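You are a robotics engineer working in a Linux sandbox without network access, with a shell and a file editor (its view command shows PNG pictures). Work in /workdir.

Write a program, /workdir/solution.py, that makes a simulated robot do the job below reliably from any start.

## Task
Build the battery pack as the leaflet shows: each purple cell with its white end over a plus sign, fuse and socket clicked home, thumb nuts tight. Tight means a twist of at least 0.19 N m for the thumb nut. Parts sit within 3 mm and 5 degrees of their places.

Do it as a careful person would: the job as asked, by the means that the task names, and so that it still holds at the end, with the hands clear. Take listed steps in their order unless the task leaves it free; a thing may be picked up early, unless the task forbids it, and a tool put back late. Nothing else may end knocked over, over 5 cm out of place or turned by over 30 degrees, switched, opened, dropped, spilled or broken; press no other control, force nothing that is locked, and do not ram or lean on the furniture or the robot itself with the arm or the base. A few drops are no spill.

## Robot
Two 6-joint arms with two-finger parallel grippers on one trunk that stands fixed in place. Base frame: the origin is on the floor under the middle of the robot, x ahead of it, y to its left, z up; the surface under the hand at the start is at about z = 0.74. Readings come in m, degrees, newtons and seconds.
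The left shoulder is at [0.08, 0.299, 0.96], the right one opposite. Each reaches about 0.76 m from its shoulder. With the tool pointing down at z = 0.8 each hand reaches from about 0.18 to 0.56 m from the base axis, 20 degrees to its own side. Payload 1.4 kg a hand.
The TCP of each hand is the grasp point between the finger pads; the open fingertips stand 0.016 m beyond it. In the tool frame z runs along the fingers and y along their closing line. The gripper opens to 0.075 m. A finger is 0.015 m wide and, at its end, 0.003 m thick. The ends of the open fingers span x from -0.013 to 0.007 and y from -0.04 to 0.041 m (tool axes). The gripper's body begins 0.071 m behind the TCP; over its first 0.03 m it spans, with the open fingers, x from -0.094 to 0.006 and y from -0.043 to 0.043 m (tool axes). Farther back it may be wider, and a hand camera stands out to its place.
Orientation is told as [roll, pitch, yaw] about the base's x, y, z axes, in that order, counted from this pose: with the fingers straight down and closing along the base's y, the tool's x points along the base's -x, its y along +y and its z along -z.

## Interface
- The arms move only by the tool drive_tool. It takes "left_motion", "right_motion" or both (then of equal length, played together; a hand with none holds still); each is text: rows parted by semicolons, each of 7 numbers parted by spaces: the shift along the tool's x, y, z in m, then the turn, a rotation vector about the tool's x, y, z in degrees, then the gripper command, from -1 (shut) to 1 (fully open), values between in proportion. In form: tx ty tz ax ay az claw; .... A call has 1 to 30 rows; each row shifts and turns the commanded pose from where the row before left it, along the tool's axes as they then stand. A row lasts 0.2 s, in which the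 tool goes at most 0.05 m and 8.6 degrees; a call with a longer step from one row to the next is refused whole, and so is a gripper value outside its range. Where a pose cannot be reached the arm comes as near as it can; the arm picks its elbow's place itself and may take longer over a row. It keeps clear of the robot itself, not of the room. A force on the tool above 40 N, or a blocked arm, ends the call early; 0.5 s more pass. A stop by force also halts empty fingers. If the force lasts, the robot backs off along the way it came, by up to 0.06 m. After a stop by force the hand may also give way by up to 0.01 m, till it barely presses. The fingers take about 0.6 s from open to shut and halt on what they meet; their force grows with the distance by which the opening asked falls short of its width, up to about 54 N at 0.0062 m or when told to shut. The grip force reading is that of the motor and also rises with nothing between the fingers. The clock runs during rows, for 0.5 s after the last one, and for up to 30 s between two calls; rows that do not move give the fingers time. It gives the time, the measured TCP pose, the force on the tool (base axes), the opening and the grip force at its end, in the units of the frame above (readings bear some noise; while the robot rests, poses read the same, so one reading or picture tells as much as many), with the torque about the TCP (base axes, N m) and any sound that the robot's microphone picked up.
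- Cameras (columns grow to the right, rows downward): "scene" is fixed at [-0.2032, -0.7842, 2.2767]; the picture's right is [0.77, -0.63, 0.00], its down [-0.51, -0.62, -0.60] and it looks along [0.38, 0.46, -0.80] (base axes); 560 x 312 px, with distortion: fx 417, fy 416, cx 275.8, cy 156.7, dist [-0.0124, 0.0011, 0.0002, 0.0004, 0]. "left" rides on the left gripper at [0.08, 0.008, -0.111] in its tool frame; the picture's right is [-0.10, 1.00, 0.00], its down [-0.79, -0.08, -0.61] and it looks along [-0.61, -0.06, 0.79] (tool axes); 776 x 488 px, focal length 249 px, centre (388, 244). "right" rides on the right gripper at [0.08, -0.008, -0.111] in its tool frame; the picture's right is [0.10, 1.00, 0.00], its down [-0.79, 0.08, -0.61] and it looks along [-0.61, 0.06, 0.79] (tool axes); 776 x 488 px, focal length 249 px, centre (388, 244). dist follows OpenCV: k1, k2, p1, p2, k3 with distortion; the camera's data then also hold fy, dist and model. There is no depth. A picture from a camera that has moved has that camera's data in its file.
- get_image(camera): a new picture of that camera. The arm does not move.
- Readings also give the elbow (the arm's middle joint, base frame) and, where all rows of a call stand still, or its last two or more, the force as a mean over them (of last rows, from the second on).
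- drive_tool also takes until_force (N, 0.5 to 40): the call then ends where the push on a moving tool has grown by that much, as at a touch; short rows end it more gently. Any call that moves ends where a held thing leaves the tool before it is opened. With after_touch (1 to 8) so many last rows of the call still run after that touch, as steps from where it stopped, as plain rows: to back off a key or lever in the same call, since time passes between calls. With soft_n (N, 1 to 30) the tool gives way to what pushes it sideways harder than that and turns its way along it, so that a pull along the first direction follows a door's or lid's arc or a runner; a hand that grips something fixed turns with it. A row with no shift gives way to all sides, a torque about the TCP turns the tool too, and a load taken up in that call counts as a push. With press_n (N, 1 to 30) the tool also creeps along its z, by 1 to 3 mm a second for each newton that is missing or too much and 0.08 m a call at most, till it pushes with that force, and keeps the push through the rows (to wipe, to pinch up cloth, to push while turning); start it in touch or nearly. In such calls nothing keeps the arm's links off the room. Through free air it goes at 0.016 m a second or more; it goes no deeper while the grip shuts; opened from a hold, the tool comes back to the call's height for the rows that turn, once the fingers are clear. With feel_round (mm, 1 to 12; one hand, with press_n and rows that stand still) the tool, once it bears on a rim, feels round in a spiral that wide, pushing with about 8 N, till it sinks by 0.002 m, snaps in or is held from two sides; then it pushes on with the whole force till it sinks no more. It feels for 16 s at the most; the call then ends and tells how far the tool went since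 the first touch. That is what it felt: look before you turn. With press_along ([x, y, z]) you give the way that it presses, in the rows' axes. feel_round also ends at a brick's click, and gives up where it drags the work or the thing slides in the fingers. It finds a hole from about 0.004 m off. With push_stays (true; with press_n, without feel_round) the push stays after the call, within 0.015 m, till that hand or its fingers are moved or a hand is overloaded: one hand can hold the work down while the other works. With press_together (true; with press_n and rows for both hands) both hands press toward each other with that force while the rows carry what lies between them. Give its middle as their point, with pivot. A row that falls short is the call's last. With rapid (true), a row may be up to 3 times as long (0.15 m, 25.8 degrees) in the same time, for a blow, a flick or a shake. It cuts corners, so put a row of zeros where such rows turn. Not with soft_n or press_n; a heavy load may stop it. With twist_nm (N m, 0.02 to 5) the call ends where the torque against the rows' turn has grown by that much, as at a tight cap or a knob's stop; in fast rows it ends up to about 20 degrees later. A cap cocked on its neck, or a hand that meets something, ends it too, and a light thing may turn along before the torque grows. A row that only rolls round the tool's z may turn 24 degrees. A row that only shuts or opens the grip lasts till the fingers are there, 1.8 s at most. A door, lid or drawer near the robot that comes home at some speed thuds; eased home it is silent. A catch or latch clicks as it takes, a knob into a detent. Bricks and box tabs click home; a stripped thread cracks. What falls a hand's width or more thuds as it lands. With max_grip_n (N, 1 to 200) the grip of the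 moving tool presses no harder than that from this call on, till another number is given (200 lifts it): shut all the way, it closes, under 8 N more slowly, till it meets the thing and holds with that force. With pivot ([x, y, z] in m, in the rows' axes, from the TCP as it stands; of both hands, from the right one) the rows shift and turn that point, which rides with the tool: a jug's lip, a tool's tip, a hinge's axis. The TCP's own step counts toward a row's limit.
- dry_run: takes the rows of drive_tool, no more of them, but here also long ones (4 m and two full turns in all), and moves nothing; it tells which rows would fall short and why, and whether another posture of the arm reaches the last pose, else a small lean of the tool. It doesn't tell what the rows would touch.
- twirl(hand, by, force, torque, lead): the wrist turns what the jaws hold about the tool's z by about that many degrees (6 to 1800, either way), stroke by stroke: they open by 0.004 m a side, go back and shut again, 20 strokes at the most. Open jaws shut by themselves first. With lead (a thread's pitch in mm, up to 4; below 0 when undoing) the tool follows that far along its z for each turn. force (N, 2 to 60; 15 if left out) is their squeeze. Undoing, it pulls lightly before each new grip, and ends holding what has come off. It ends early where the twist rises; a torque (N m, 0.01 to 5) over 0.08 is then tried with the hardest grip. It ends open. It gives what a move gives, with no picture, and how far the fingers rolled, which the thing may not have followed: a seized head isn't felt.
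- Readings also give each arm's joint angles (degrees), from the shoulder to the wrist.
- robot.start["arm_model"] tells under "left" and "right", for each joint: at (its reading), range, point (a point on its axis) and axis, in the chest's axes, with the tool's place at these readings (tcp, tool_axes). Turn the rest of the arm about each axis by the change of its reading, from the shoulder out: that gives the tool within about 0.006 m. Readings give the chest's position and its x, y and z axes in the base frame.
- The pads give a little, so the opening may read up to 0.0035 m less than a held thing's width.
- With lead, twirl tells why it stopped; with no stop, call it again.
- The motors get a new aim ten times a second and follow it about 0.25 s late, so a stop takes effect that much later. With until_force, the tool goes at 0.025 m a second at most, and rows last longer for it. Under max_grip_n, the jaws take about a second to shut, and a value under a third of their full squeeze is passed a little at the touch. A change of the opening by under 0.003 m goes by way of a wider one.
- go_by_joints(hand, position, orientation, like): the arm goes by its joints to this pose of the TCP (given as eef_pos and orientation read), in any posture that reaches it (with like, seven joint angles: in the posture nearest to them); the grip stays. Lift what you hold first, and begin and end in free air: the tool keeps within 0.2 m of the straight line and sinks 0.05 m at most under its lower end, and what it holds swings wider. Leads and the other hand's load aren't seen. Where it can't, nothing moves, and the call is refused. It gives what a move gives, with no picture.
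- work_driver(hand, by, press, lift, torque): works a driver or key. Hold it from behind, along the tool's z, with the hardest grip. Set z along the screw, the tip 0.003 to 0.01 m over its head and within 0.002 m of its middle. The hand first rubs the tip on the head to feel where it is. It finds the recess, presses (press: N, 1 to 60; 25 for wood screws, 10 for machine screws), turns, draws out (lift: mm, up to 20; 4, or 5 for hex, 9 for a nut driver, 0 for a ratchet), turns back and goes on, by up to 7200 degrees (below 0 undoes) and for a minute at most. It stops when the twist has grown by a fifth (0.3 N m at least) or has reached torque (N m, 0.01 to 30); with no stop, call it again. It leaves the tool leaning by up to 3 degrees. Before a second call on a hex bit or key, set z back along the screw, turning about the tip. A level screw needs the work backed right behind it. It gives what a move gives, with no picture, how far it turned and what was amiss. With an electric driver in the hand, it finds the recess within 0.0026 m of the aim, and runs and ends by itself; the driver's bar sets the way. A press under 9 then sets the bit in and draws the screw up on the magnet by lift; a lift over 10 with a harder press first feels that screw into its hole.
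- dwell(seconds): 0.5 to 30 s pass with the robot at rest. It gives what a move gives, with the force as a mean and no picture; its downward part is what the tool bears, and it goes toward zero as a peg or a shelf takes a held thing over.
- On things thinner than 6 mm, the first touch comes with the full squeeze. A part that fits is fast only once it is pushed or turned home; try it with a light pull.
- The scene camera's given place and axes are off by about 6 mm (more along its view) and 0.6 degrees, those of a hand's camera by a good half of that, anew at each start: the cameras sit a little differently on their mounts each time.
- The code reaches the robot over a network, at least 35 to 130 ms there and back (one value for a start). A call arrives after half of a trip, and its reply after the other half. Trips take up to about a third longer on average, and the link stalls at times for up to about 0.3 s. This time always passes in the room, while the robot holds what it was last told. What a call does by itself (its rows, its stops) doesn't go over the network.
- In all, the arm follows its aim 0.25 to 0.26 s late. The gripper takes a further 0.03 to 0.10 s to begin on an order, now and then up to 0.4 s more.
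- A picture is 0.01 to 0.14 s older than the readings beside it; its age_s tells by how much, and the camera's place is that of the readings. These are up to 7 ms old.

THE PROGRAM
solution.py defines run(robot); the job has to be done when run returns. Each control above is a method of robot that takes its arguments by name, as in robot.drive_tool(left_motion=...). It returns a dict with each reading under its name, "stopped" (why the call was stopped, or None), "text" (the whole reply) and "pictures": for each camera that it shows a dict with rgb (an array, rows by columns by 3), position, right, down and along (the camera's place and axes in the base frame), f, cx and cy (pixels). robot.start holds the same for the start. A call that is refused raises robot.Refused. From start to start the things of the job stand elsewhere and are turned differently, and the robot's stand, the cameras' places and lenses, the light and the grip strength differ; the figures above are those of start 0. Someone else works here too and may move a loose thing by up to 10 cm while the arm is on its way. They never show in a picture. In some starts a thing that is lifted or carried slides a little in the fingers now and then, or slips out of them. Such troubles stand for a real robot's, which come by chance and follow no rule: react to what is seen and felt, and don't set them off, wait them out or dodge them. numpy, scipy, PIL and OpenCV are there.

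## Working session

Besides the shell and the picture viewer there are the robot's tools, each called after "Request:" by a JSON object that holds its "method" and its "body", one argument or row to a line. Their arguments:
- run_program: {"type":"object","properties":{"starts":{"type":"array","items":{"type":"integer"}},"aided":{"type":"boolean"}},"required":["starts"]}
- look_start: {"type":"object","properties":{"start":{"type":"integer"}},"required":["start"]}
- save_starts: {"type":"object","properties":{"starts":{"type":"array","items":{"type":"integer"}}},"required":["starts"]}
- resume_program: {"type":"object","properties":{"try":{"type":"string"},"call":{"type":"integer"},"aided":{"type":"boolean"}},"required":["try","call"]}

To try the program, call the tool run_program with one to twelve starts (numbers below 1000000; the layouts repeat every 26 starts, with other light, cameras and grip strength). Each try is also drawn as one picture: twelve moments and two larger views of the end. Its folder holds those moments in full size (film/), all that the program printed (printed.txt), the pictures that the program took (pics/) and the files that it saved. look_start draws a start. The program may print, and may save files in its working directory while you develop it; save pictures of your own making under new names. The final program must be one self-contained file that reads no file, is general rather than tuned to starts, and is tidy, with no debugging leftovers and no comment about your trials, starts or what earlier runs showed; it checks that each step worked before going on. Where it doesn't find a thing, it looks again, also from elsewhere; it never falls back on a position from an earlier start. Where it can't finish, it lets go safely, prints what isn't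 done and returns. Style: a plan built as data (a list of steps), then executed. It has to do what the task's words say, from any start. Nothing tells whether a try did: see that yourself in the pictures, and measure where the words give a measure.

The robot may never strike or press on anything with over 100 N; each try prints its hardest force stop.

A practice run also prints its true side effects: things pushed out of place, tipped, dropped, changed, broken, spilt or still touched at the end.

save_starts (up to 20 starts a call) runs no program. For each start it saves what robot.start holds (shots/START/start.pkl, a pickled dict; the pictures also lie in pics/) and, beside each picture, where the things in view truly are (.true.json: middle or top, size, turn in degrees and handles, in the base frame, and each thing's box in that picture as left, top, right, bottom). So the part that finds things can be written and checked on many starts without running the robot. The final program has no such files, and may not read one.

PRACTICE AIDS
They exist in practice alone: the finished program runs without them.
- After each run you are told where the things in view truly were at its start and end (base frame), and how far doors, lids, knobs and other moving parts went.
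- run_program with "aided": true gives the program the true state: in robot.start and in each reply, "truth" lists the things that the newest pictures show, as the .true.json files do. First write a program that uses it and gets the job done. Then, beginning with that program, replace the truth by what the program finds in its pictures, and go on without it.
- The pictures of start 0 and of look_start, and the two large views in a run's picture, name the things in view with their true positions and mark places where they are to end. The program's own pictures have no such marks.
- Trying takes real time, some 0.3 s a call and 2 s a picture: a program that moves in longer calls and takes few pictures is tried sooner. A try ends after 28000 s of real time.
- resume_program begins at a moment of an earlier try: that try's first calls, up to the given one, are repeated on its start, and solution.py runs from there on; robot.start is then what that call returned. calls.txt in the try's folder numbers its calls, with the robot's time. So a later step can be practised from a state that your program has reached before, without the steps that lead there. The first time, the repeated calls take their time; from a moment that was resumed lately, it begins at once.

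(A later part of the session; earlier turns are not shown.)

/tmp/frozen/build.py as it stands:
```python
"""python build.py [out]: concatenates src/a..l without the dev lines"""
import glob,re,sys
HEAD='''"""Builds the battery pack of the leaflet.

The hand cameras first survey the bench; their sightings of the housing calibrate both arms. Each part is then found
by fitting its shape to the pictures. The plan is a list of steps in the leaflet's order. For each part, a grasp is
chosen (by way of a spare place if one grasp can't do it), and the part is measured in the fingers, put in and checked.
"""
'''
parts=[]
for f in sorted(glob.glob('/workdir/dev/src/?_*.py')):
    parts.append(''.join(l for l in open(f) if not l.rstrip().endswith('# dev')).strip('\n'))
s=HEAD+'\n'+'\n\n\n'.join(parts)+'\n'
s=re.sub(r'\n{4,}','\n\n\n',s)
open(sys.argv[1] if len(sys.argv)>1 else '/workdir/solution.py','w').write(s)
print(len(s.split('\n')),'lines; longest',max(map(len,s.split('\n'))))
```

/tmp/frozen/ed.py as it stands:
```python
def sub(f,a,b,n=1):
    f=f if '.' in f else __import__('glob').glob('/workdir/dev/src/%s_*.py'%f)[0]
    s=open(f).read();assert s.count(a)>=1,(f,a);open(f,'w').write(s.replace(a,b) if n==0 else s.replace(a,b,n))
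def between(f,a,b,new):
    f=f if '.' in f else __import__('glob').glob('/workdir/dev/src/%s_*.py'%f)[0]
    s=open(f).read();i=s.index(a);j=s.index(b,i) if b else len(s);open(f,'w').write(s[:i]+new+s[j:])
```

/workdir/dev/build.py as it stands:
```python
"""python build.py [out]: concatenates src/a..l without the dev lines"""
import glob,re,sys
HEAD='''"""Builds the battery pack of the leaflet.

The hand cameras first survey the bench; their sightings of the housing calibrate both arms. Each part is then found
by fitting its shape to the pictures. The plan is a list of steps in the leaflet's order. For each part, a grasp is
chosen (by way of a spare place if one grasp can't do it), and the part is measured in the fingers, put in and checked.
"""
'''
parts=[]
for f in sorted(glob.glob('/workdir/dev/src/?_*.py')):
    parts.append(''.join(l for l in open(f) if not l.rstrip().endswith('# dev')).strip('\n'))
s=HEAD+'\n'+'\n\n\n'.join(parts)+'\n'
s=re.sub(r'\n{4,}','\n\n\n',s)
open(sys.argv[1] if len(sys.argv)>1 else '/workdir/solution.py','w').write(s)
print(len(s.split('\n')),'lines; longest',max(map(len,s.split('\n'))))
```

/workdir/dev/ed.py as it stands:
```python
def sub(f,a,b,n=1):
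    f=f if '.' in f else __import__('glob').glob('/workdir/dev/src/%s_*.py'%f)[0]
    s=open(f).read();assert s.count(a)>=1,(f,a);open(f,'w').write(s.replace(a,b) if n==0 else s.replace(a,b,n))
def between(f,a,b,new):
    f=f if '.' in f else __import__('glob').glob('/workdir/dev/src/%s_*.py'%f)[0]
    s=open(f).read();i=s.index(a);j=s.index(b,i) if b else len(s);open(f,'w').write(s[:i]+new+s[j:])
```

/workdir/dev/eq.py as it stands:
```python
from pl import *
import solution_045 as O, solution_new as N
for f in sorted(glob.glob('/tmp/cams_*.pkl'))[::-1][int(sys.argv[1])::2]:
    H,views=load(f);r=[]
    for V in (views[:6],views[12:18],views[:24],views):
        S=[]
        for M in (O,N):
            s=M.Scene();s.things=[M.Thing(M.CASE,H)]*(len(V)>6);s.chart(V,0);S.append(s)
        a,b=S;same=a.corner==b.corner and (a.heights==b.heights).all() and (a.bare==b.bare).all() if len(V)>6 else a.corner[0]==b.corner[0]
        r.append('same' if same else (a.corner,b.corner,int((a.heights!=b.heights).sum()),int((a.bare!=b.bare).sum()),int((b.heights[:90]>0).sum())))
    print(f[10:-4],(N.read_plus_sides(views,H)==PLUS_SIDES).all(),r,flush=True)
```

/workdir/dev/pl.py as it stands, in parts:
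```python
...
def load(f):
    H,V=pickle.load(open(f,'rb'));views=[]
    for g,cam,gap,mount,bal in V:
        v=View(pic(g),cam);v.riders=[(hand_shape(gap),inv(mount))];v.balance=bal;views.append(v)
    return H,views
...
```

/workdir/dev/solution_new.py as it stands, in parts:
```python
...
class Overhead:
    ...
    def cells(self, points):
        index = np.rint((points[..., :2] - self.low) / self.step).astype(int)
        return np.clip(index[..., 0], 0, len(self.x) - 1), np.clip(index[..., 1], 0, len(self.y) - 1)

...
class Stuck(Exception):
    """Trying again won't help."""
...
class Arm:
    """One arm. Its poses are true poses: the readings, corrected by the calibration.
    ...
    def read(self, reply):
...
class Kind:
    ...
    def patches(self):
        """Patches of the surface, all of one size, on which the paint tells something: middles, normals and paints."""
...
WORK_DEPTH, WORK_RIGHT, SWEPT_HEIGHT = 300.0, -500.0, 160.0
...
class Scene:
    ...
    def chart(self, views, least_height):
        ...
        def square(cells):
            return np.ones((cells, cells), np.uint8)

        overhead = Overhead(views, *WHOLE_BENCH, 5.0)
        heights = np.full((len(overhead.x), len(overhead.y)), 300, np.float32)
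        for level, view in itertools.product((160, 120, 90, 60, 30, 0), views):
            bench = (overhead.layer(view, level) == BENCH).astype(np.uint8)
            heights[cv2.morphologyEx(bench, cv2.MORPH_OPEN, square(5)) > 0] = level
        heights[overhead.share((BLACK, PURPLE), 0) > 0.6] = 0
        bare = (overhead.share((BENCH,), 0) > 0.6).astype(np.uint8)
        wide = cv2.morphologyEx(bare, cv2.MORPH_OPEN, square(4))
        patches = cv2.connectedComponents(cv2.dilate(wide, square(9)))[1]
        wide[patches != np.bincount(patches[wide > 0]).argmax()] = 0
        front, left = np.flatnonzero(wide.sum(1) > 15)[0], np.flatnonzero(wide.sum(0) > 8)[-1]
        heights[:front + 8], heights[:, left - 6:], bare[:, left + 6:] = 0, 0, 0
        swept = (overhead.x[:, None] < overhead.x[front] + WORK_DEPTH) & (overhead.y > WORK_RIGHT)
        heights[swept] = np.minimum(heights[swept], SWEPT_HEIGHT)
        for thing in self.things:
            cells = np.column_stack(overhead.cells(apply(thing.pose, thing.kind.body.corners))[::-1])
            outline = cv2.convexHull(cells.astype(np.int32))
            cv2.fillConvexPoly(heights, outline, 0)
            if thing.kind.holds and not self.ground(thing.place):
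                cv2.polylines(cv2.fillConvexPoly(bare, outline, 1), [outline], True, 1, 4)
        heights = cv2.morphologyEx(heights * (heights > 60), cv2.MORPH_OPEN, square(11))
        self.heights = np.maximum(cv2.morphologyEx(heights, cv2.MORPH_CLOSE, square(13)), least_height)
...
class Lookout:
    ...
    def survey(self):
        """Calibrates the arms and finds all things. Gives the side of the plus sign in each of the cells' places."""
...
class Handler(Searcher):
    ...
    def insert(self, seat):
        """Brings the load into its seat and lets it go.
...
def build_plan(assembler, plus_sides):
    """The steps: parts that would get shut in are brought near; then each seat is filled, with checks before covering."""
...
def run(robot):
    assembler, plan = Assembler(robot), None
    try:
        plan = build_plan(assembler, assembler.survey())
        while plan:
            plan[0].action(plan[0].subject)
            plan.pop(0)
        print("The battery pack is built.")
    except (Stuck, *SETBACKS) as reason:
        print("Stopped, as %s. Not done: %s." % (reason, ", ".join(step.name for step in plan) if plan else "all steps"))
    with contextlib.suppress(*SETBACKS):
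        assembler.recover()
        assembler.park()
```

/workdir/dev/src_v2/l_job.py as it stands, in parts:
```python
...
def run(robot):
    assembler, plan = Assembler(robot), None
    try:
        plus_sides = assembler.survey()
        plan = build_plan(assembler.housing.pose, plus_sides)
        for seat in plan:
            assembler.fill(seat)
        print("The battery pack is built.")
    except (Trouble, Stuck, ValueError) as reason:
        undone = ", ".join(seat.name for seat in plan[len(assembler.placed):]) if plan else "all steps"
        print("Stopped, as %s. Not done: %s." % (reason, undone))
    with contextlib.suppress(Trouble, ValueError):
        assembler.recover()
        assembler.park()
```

```bash
cd /workdir/dev; python - <<'E'
from ed import *
sub('g','''        patches = cv2.connectedComponents(cv2.dilate(wide, square(9)))[1]
        wide[patches != np.bincount(patches[wide > 0]).argmax()] = 0
        front, left = np.flatnonzero(wide.sum(1) > 15)[0], np.flatnonzero(wide.sum(0) > 8)[-1]
        heights[:front + 8], heights[:, left - 6:], bare[:, left + 6:] = 0, 0, 0
        swept = (overhead.x[:, None] < overhead.x[front] + WORK_DEPTH) & (overhead.y > WORK_RIGHT)
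''','''        front = np.flatnonzero(wide.sum(1) > 15)[0]
        near = overhead.x < overhead.x[front] + WORK_DEPTH
        # Farther off, a wall or door beside the bench may pass for it; so the near part tells how far left it can reach.
        widest = np.flatnonzero(wide[near].sum(0) > 8)[-1] + 3
        left = np.flatnonzero(wide[:, :widest].sum(0) > 8)[-1]
        heights[:front + 8], heights[:, left - 6:], bare[:, widest:] = 0, 0, 0
        swept = near[:, None] & (overhead.y > WORK_RIGHT)
''')
E
python build.py /workdir/dev/solution_new.py; timeout 150 python eq.py 0 & timeout 150 python eq.py 1; wait
python - <<'E'
s=open('/workdir/dev/solution_new.py').read()
a='        plan = build_plan(assembler, assembler.survey())\n'
assert a in s
s=s.replace(a,'        sides = assembler.survey()\n        print("plus sides", sides, "corner", assembler.scene.corner)\n        plan = build_plan(assembler, sides)\n        plan = [step for step in plan if step.name in ("blue plate", "red plate", "cell 3")]\n').replace('The battery pack is built.','Shortened practice plan done.')
open('/workdir/dev/solution_short.py','w').write(s)
E
```

```text
3199 lines; longest 140
045_start75 True ['same', 'same', ((305.0, 360.0), (305.0, 360.0), 0, 11, 0), ((305.0, 360.0), (305.0, 360.0), 0, 11, 0)]
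045_start66 True ['same', 'same', 'same', 'same']
045_start65 True ['same', 'same', 'same', 'same']
045_start64 True ['same', 'same', 'same', 'same']
045_start63 True ['same', 'same', 'same', 'same']
045_start62 True ['same', 'same', ((250.0, 365.0), (250.0, 365.0), 0, 24, 0), ((250.0, 365.0), (250.0, 365.0), 0, 24, 0)]
045_start61 True ['same', 'same', ((245.0, 370.0), (245.0, 370.0), 0, 1, 0), ((245.0, 370.0), (245.0, 370.0), 0, 4, 0)]
045_start60 True ['same', 'same', 'same', 'same']
045_start59 True ['same', 'same', ((200.0, 310.0), (200.0, 310.0), 0, 2, 72), ((200.0, 310.0), (200.0, 310.0), 0, 2, 66)]
045_start58 True ['same', 'same', 'same', 'same']
045_start57 True ['same', 'same', 'same', 'same']
045_start56 True ['same', 'same', ((300.0, 450.0), (300.0, 305.0), 683, 663, 0), ((300.0, 450.0), (300.0, 305.0), 683, 663, 0)]
042_start55 True ['same', 'same', 'same', 'same']
042_start49 True ['same', 'same', ((305.0, 360.0), (305.0, 360.0), 0, 2, 0), ((305.0, 360.0), (305.0, 360.0), 0, 2, 0)]
042_start43 True ['same', 'same', 'same', 'same']
042_start37 True ['same', 'same', 'same', 'same']
042_start30 True ['same', 'same', 'same', 'same']
```

```bash
cat > /workdir/solution.py <<'E'
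import sys, time
sys.path.insert(0, "/workdir/dev")
import solution_short as S
def run(robot):
    t0, look, n = time.time(), S.Arm.look, [0]
    def limited(arm):
        n[0] += 1
        if time.time() - t0 > 1140 or n[0] > 150:
            raise S.Stuck("the practice time is over")
        return look(arm)
    S.Arm.look = limited
    S.run(robot)
E
cd /workdir; python -c "import solution; print('ok')"
```

```text
ok
```

Request:
{"method": "run_program", "body": {
  "starts": [56,75],
  "aided": true
}}

```text
start 56: the program crashed; ended at 665 s after 290 calls; force stops 0; side effects: pack cell is still touched; picture: runs/048_start56/film.png
truly, at the start (base frame, m): battery cell middle [0.475, 0.242, 0.753], turned -90.0 degrees; battery cell middle [0.475, 0.2, 0.753], turned -90.0 degrees; battery cell middle [0.475, 0.158, 0.753], turned -90.0 degrees; battery cell middle [0.666, -0.081, 0.749], turned 45.0 degrees; battery cell middle [0.377, 0.247, 0.756], turned -122.0 degrees; battery cell middle [0.395, 0.2, 0.753], turned -90.0 degrees; battery cell middle [0.395, 0.158, 0.753], turned -90.0 degrees; battery cell middle [0.395, 0.116, 0.753], turned -90.0 degrees; contact plate middle [0.651, 0.167, 0.761], turned -61.0 degrees; contact plate middle [0.69, 0.189, 0.761], turned -61.0 degrees; control board middle [0.357, -0.491, 0.75], turned -81.0 degrees; hold-down bar middle [0.412, -0.455, 0.747], turned -88.0 degrees; pack lid middle [0.419, -0.144, 0.759], turned -72.0 degrees; fuse middle [0.6, -0.604, 0.744], turned 116.0 degrees; output socket middle [0.583, -0.462, 0.762], turned -49.0 degrees; thumb nut middle [0.663, -0.534, 0.747], turned -66.0 degrees
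truly, at the end (base frame, m): battery cell middle [0.475, 0.242, 0.753], turned -90.0 degrees; battery cell middle [0.475, 0.2, 0.753], turned -90.0 degrees; battery cell middle [0.476, -0.048, 0.781], turned 176.0 degrees; battery cell middle [0.666, -0.081, 0.749], turned 45.0 degrees; battery cell middle [0.395, 0.158, 0.753], turned -90.0 degrees; battery cell middle [0.395, 0.116, 0.753], turned -90.0 degrees; contact plate middle [0.532, -0.092, 0.766], turned -90.0 degrees; contact plate middle [0.603, -0.092, 0.766], turned -90.0 degrees; control board middle [0.357, -0.491, 0.75], turned -81.0 degrees; hold-down bar middle [0.412, -0.455, 0.747], turned -88.0 degrees; pack lid middle [0.419, -0.144, 0.759], turned -72.0 degrees; fuse middle [0.6, -0.604, 0.744], turned 116.0 degrees; output socket middle [0.583, -0.462, 0.762], turned -49.0 degrees; thumb nut middle [0.663, -0.534, 0.747], turned -66.0 degrees; thumb nut middle [0.511, -0.399, 0.753], turned 85.0 degrees; thumb nut middle [0.743, -0.526, 0.747], turned 118.0 degrees
plus sides [ 1  1 -1 -1  1  1 -1 -1] corner (np.float32(295.0), np.float32(305.0))
cell 3: the cell 3 does not go in
Stopped, as the practice time is over. Not done: cell 3.
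Traceback (most recent call last):
  File "solution.py", line 12, in run
    S.run(robot)
    ~~~~~^^^^^^^
  File "/workdir/dev/solution_short.py", line 3200, in run
    assembler.recover()
    ~~~~~~~~~~~~~~~~~^^
  File "/workdir/dev/solution_short.py", line 3083, in recover
    self.put_away()
    ~~~~~~~~~~~~~^^
  File "/workdir/dev/solution_short.py", line 2642, in put_away
    view = arm.look()
  File "solution.py", line 9, in limited
    raise S.Stuck("the practice time is over")
solution_short.Stuck: the practice time is over

start 75: the program ran to its end; ended at 460 s after 231 calls; force stops 0; side effects: none; picture: runs/048_start75/film.png
truly, at the start (base frame, m): battery cell middle [0.462, 0.283, 0.753], turned -75.0 degrees; battery cell middle [0.472, 0.242, 0.753], turned -75.0 degrees; battery cell middle [0.483, 0.201, 0.753], turned -75.0 degrees; battery cell middle [0.684, -0.065, 0.749], turned -161.0 degrees; battery cell middle [0.384, 0.262, 0.753], turned -75.0 degrees; battery cell middle [0.395, 0.222, 0.753], turned -75.0 degrees; battery cell middle [0.387, 0.177, 0.753], turned -75.0 degrees; battery cell middle [0.416, 0.141, 0.753], turned -75.0 degrees; contact plate middle [0.62, 0.241, 0.761], turned -96.0 degrees; contact plate middle [0.664, 0.236, 0.761], turned -96.0 degrees; control board middle [0.565, -0.489, 0.756], turned -73.0 degrees; hold-down bar middle [0.356, -0.384, 0.747], turned 67.0 degrees; pack lid middle [0.44, -0.107, 0.759], turned -90.0 degrees; fuse middle [0.544, -0.419, 0.762], turned -95.0 degrees; output socket middle [0.632, -0.453, 0.756], turned 115.0 degrees; thumb nut middle [0.475, -0.323, 0.753], turned 85.0 degrees
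truly, at the end (base frame, m): battery cell middle [0.462, 0.283, 0.753], turned -75.0 degrees; battery cell middle [0.472, 0.242, 0.753], turned -75.0 degrees; battery cell middle [0.483, 0.201, 0.753], turned -75.0 degrees; battery cell middle [0.684, -0.065, 0.749], turned -161.0 degrees; battery cell middle [0.384, 0.262, 0.753], turned -75.0 degrees; battery cell middle [0.395, 0.222, 0.753], turned -75.0 degrees; battery cell middle [0.387, 0.177, 0.753], turned -75.0 degrees; battery cell middle [0.567, -0.01, 0.759], turned 90.0 degrees; contact plate middle [0.532, -0.043, 0.766], turned 90.0 degrees; contact plate middle [0.604, -0.043, 0.766], turned -90.0 degrees; control board middle [0.565, -0.489, 0.756], turned -73.0 degrees; hold-down bar middle [0.356, -0.384, 0.747], turned 67.0 degrees; pack lid middle [0.44, -0.107, 0.759], turned -90.0 degrees; fuse middle [0.544, -0.419, 0.762], turned -95.0 degrees; output socket middle [0.632, -0.453, 0.756], turned 115.0 degrees; thumb nut middle [0.475, -0.323, 0.753], turned 85.0 degrees
plus sides [ 1  1 -1 -1  1  1 -1 -1] corner (np.float32(305.0), np.float32(360.0))
Shortened practice plan done.
```

```bash
cd /workdir; cp dev/solution_new.py solution.py; python -c "import solution; print('full program restored')"
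```

```text
full program restored
```

```bash
cd /workdir; grep -n "raise Stuck" solution.py; grep -n "^import\|^from\|open(\|truth\|# dev\|__import__" solution.py; python -m pyflakes solution.py 2>&1 | head -5
cat > dev/ends.py <<'E'
import glob,json,cv2,numpy as np
L={57:(.418,.016),58:(.467,.068),59:(.468,-.132),60:(.467,-.183),61:(.519,-.083),62:(.518,-.082),63:(.468,-.082),64:(.467,-.133),65:(.419,-.184),66:(.568,-.133)}
def crop(f,c,p,half,label,n=150):
    d=p-c['position'];l=np.array([d@c['right'],d@c['down'],d@c['along']]);u,v=l[:2]/l[2]*c['f']+[c['cx'],c['cy']];s=n/2/(half/l[2]*c['f'])
    t=cv2.warpAffine(cv2.imread(f),np.array([[s,0,n/2-s*u],[0,s,n/2-s*v]]),(n,n),flags=cv2.INTER_CUBIC);cv2.putText(t,label,(2,12),0,.42,(0,0,255),1);return t
rows=[]
for s,(x,y) in L.items():
    F=sorted(glob.glob('/workdir/runs/045_start%d/pics/*.json'%s),key=lambda f:-int(f.split('/')[-1].split('_')[0]));C=[(f,json.load(open(f))) for f in F if 'scene' not in f];row=[]
    for dx,dy in((.027,.143),(-.027,.143),(.027,-.143),(-.027,-.143)):
        p=np.array([x+dx,y+dy,.795])
        for f,c in C:
            d=p-c['position'];l=np.array([d@c['right'],d@c['down'],d@c['along']]);u,v=l[:2]/l[2]*c['f']+[c['cx'],c['cy']]
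            if l[2]>.02 and np.linalg.norm(l)<.2 and 250<u<530 and 30<v<215: break
        row.append(crop(f[:-4]+'png',c,p,.04,'%d %s'%(s,f.split('/')[-1][:-5])))
    rows.append(np.hstack(row))
cv2.imwrite('/workdir/v/nuts.png',np.hstack([np.vstack(rows[:5]),np.zeros((750,12,3),np.uint8),np.vstack(rows[5:])]))
T=[]
for s in L:
    t=cv2.resize(cv2.imread(sorted(glob.glob('/workdir/runs/045_start%d/film/*'%s))[-1]),(500,280));cv2.putText(t,str(s),(5,22),0,.7,(0,0,255),2);T.append(t)
T+=[T[0]*0]*2
cv2.imwrite('/workdir/v/ends.png',np.vstack([np.hstack(T[i:i+3]) for i in range(0,12,3)]))
E
python dev/ends.py && echo drawn
```

```text
3073:        raise Stuck("the %s does not get tight" % seat.name)
3172:            raise Stuck("the %s could not be put in" % seat.name)
8:import collections
9:import contextlib
10:import copy
11:import functools
12:import itertools
14:import cv2
15:import numpy as np
16:from scipy.linalg import block_diag
17:from scipy.spatial import ConvexHull, cKDTree
18:from scipy.spatial.transform import Rotation
python3.13: No module named pyflakes
drawn
```

View /workdir/v/nuts.png

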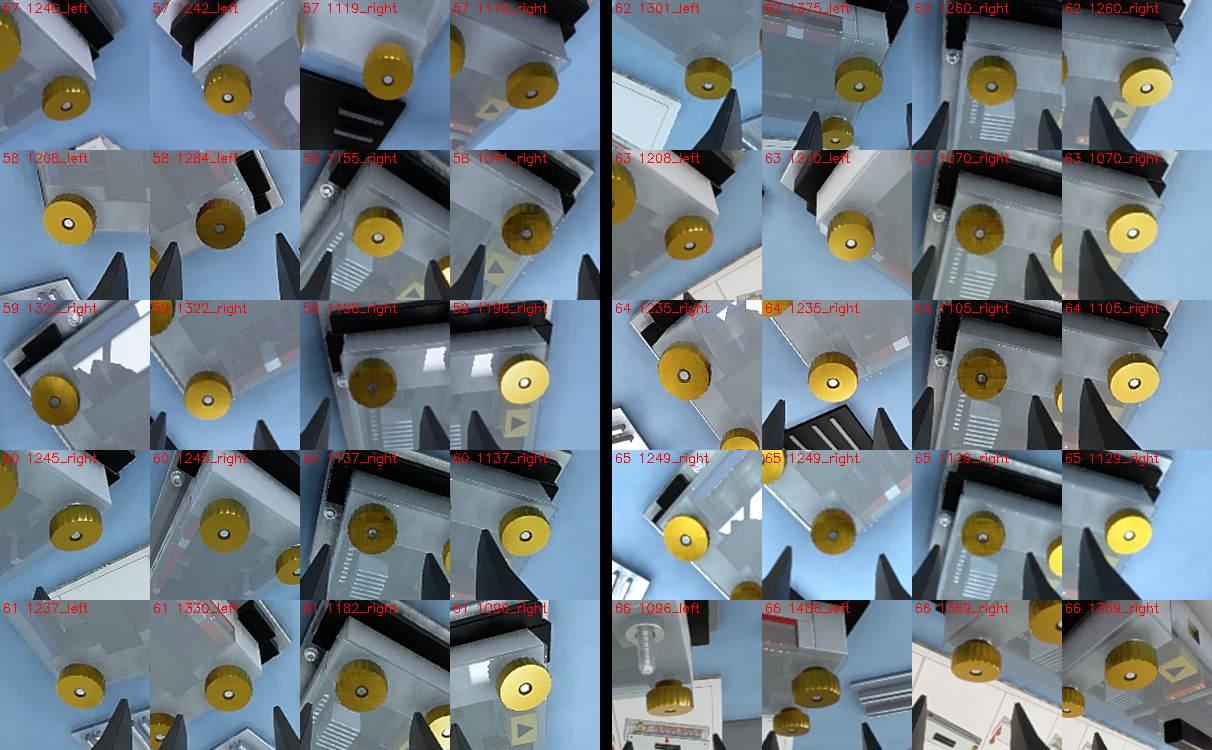

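View /workdir/v/ends.png

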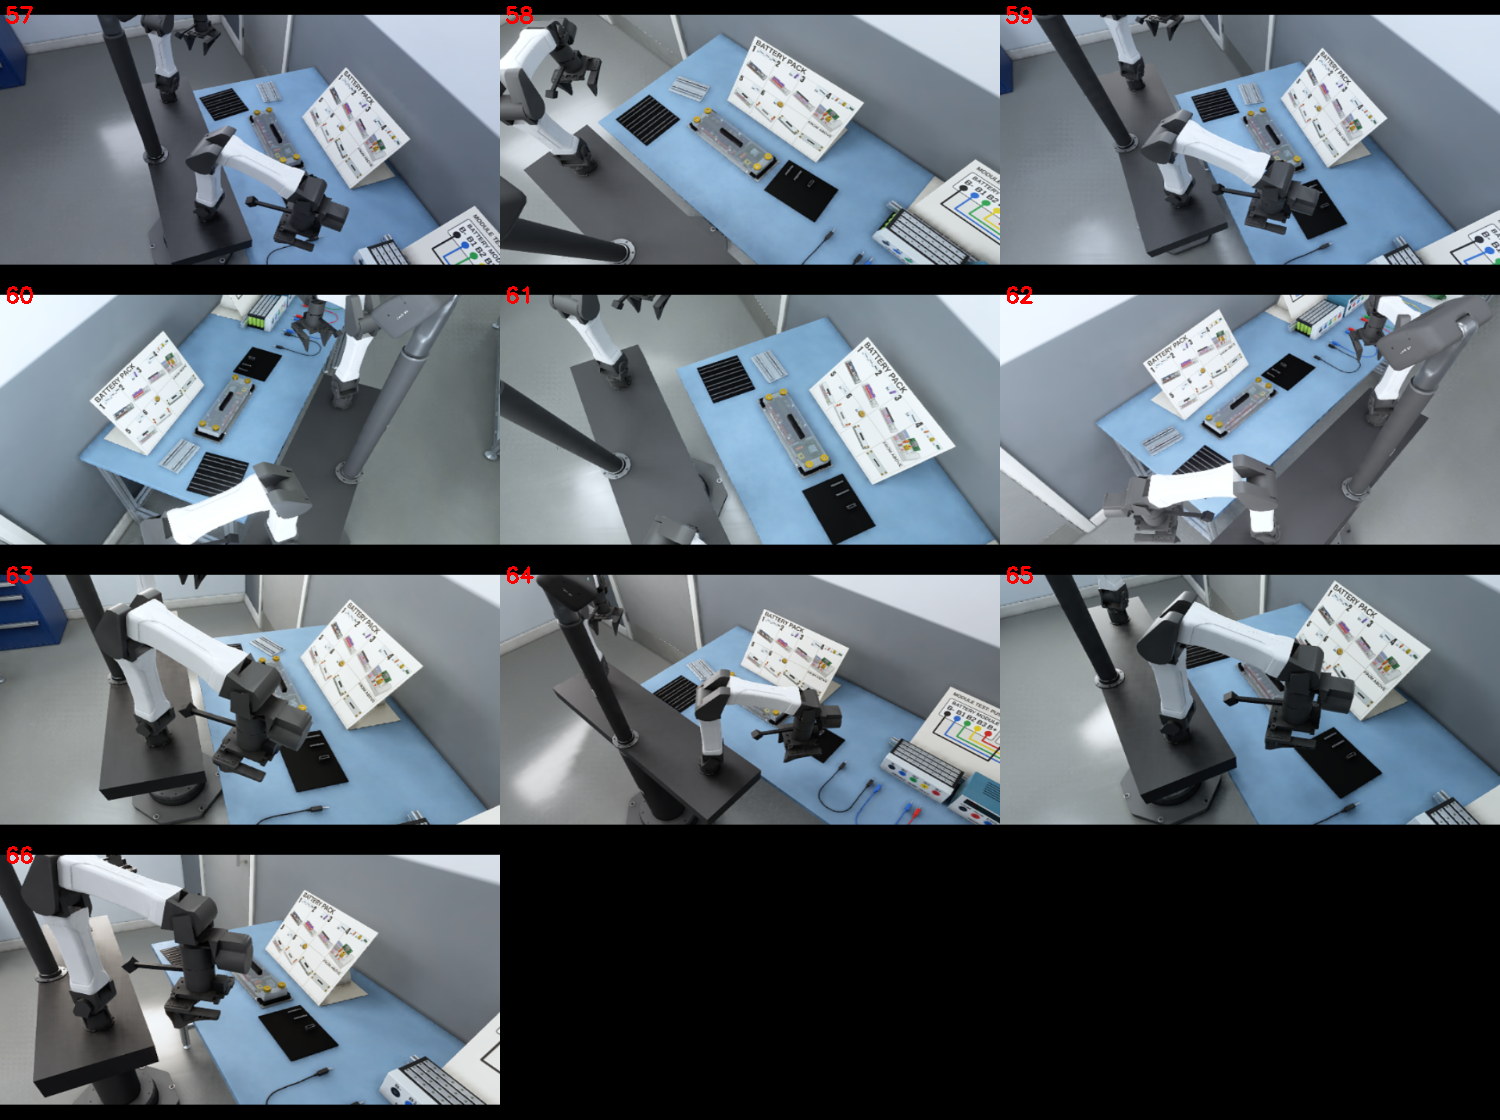

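```bash
cd /workdir; cmp solution.py dev/solution_new.py && python -c "import solution; print('full self-contained program in place')"; diff solution.py dev/solution_short.py; tail -15 solution.py
```

```text
full self-contained program in place
3189c3189,3192
<         plan = build_plan(assembler, assembler.survey())
---
>         sides = assembler.survey()
>         print("plus sides", sides, "corner", assembler.scene.corner)
>         plan = build_plan(assembler, sides)
>         plan = [step for step in plan if step.name in ("blue plate", "red plate", "cell 3")]
3193c3196
<         print("The battery pack is built.")
---
>         print("Shortened practice plan done.")


def run(robot):
    assembler, plan = Assembler(robot), None
    try:
        plan = build_plan(assembler, assembler.survey())
        while plan:
            plan[0].action(plan[0].subject)
            plan.pop(0)
        print("The battery pack is built.")
    except (Stuck, *SETBACKS) as reason:
        print("Stopped, as %s. Not done: %s." % (reason, ", ".join(step.name for step in plan) if plan else "all steps"))
    with contextlib.suppress(*SETBACKS):
        assembler.recover()
        assembler.park()
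```

```bash
cd /workdir/dev; python pv.py 045_start60 0.468 -0.12 0.765 0.085 0.30 400 640 >/dev/null; cp ../v/a.png ../v/c60.png; python pv.py 045_start64 0.468 -0.07 0.765 0.085 0.30 400 640 >/dev/null; python -c "
import cv2,numpy as np
a,b=cv2.imread('../v/c60.png'),cv2.imread('../v/a.png');h=min(len(a),len(b))
cv2.imwrite('../v/cells.png',cv2.resize(np.hstack([a[:h],np.zeros((h,30,3),np.uint8),b[:h]]),None,fx=.7,fy=.7,interpolation=cv2.INTER_AREA));print('drawn')"
```

```text
drawn
```

View /workdir/v/cells.png

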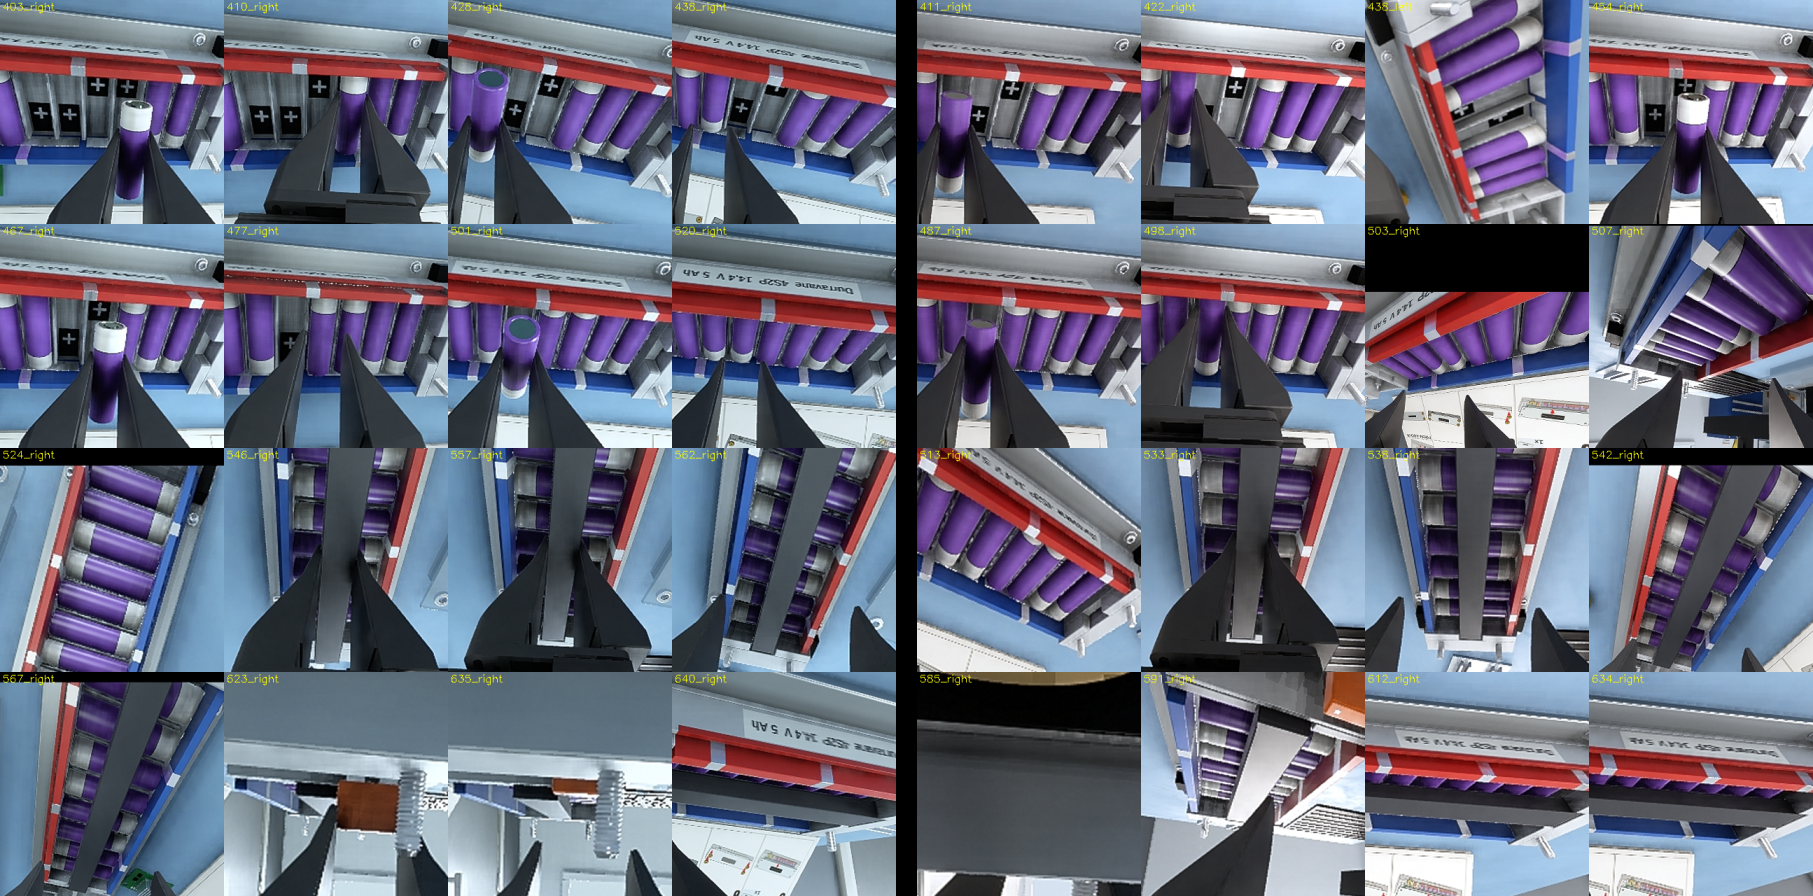

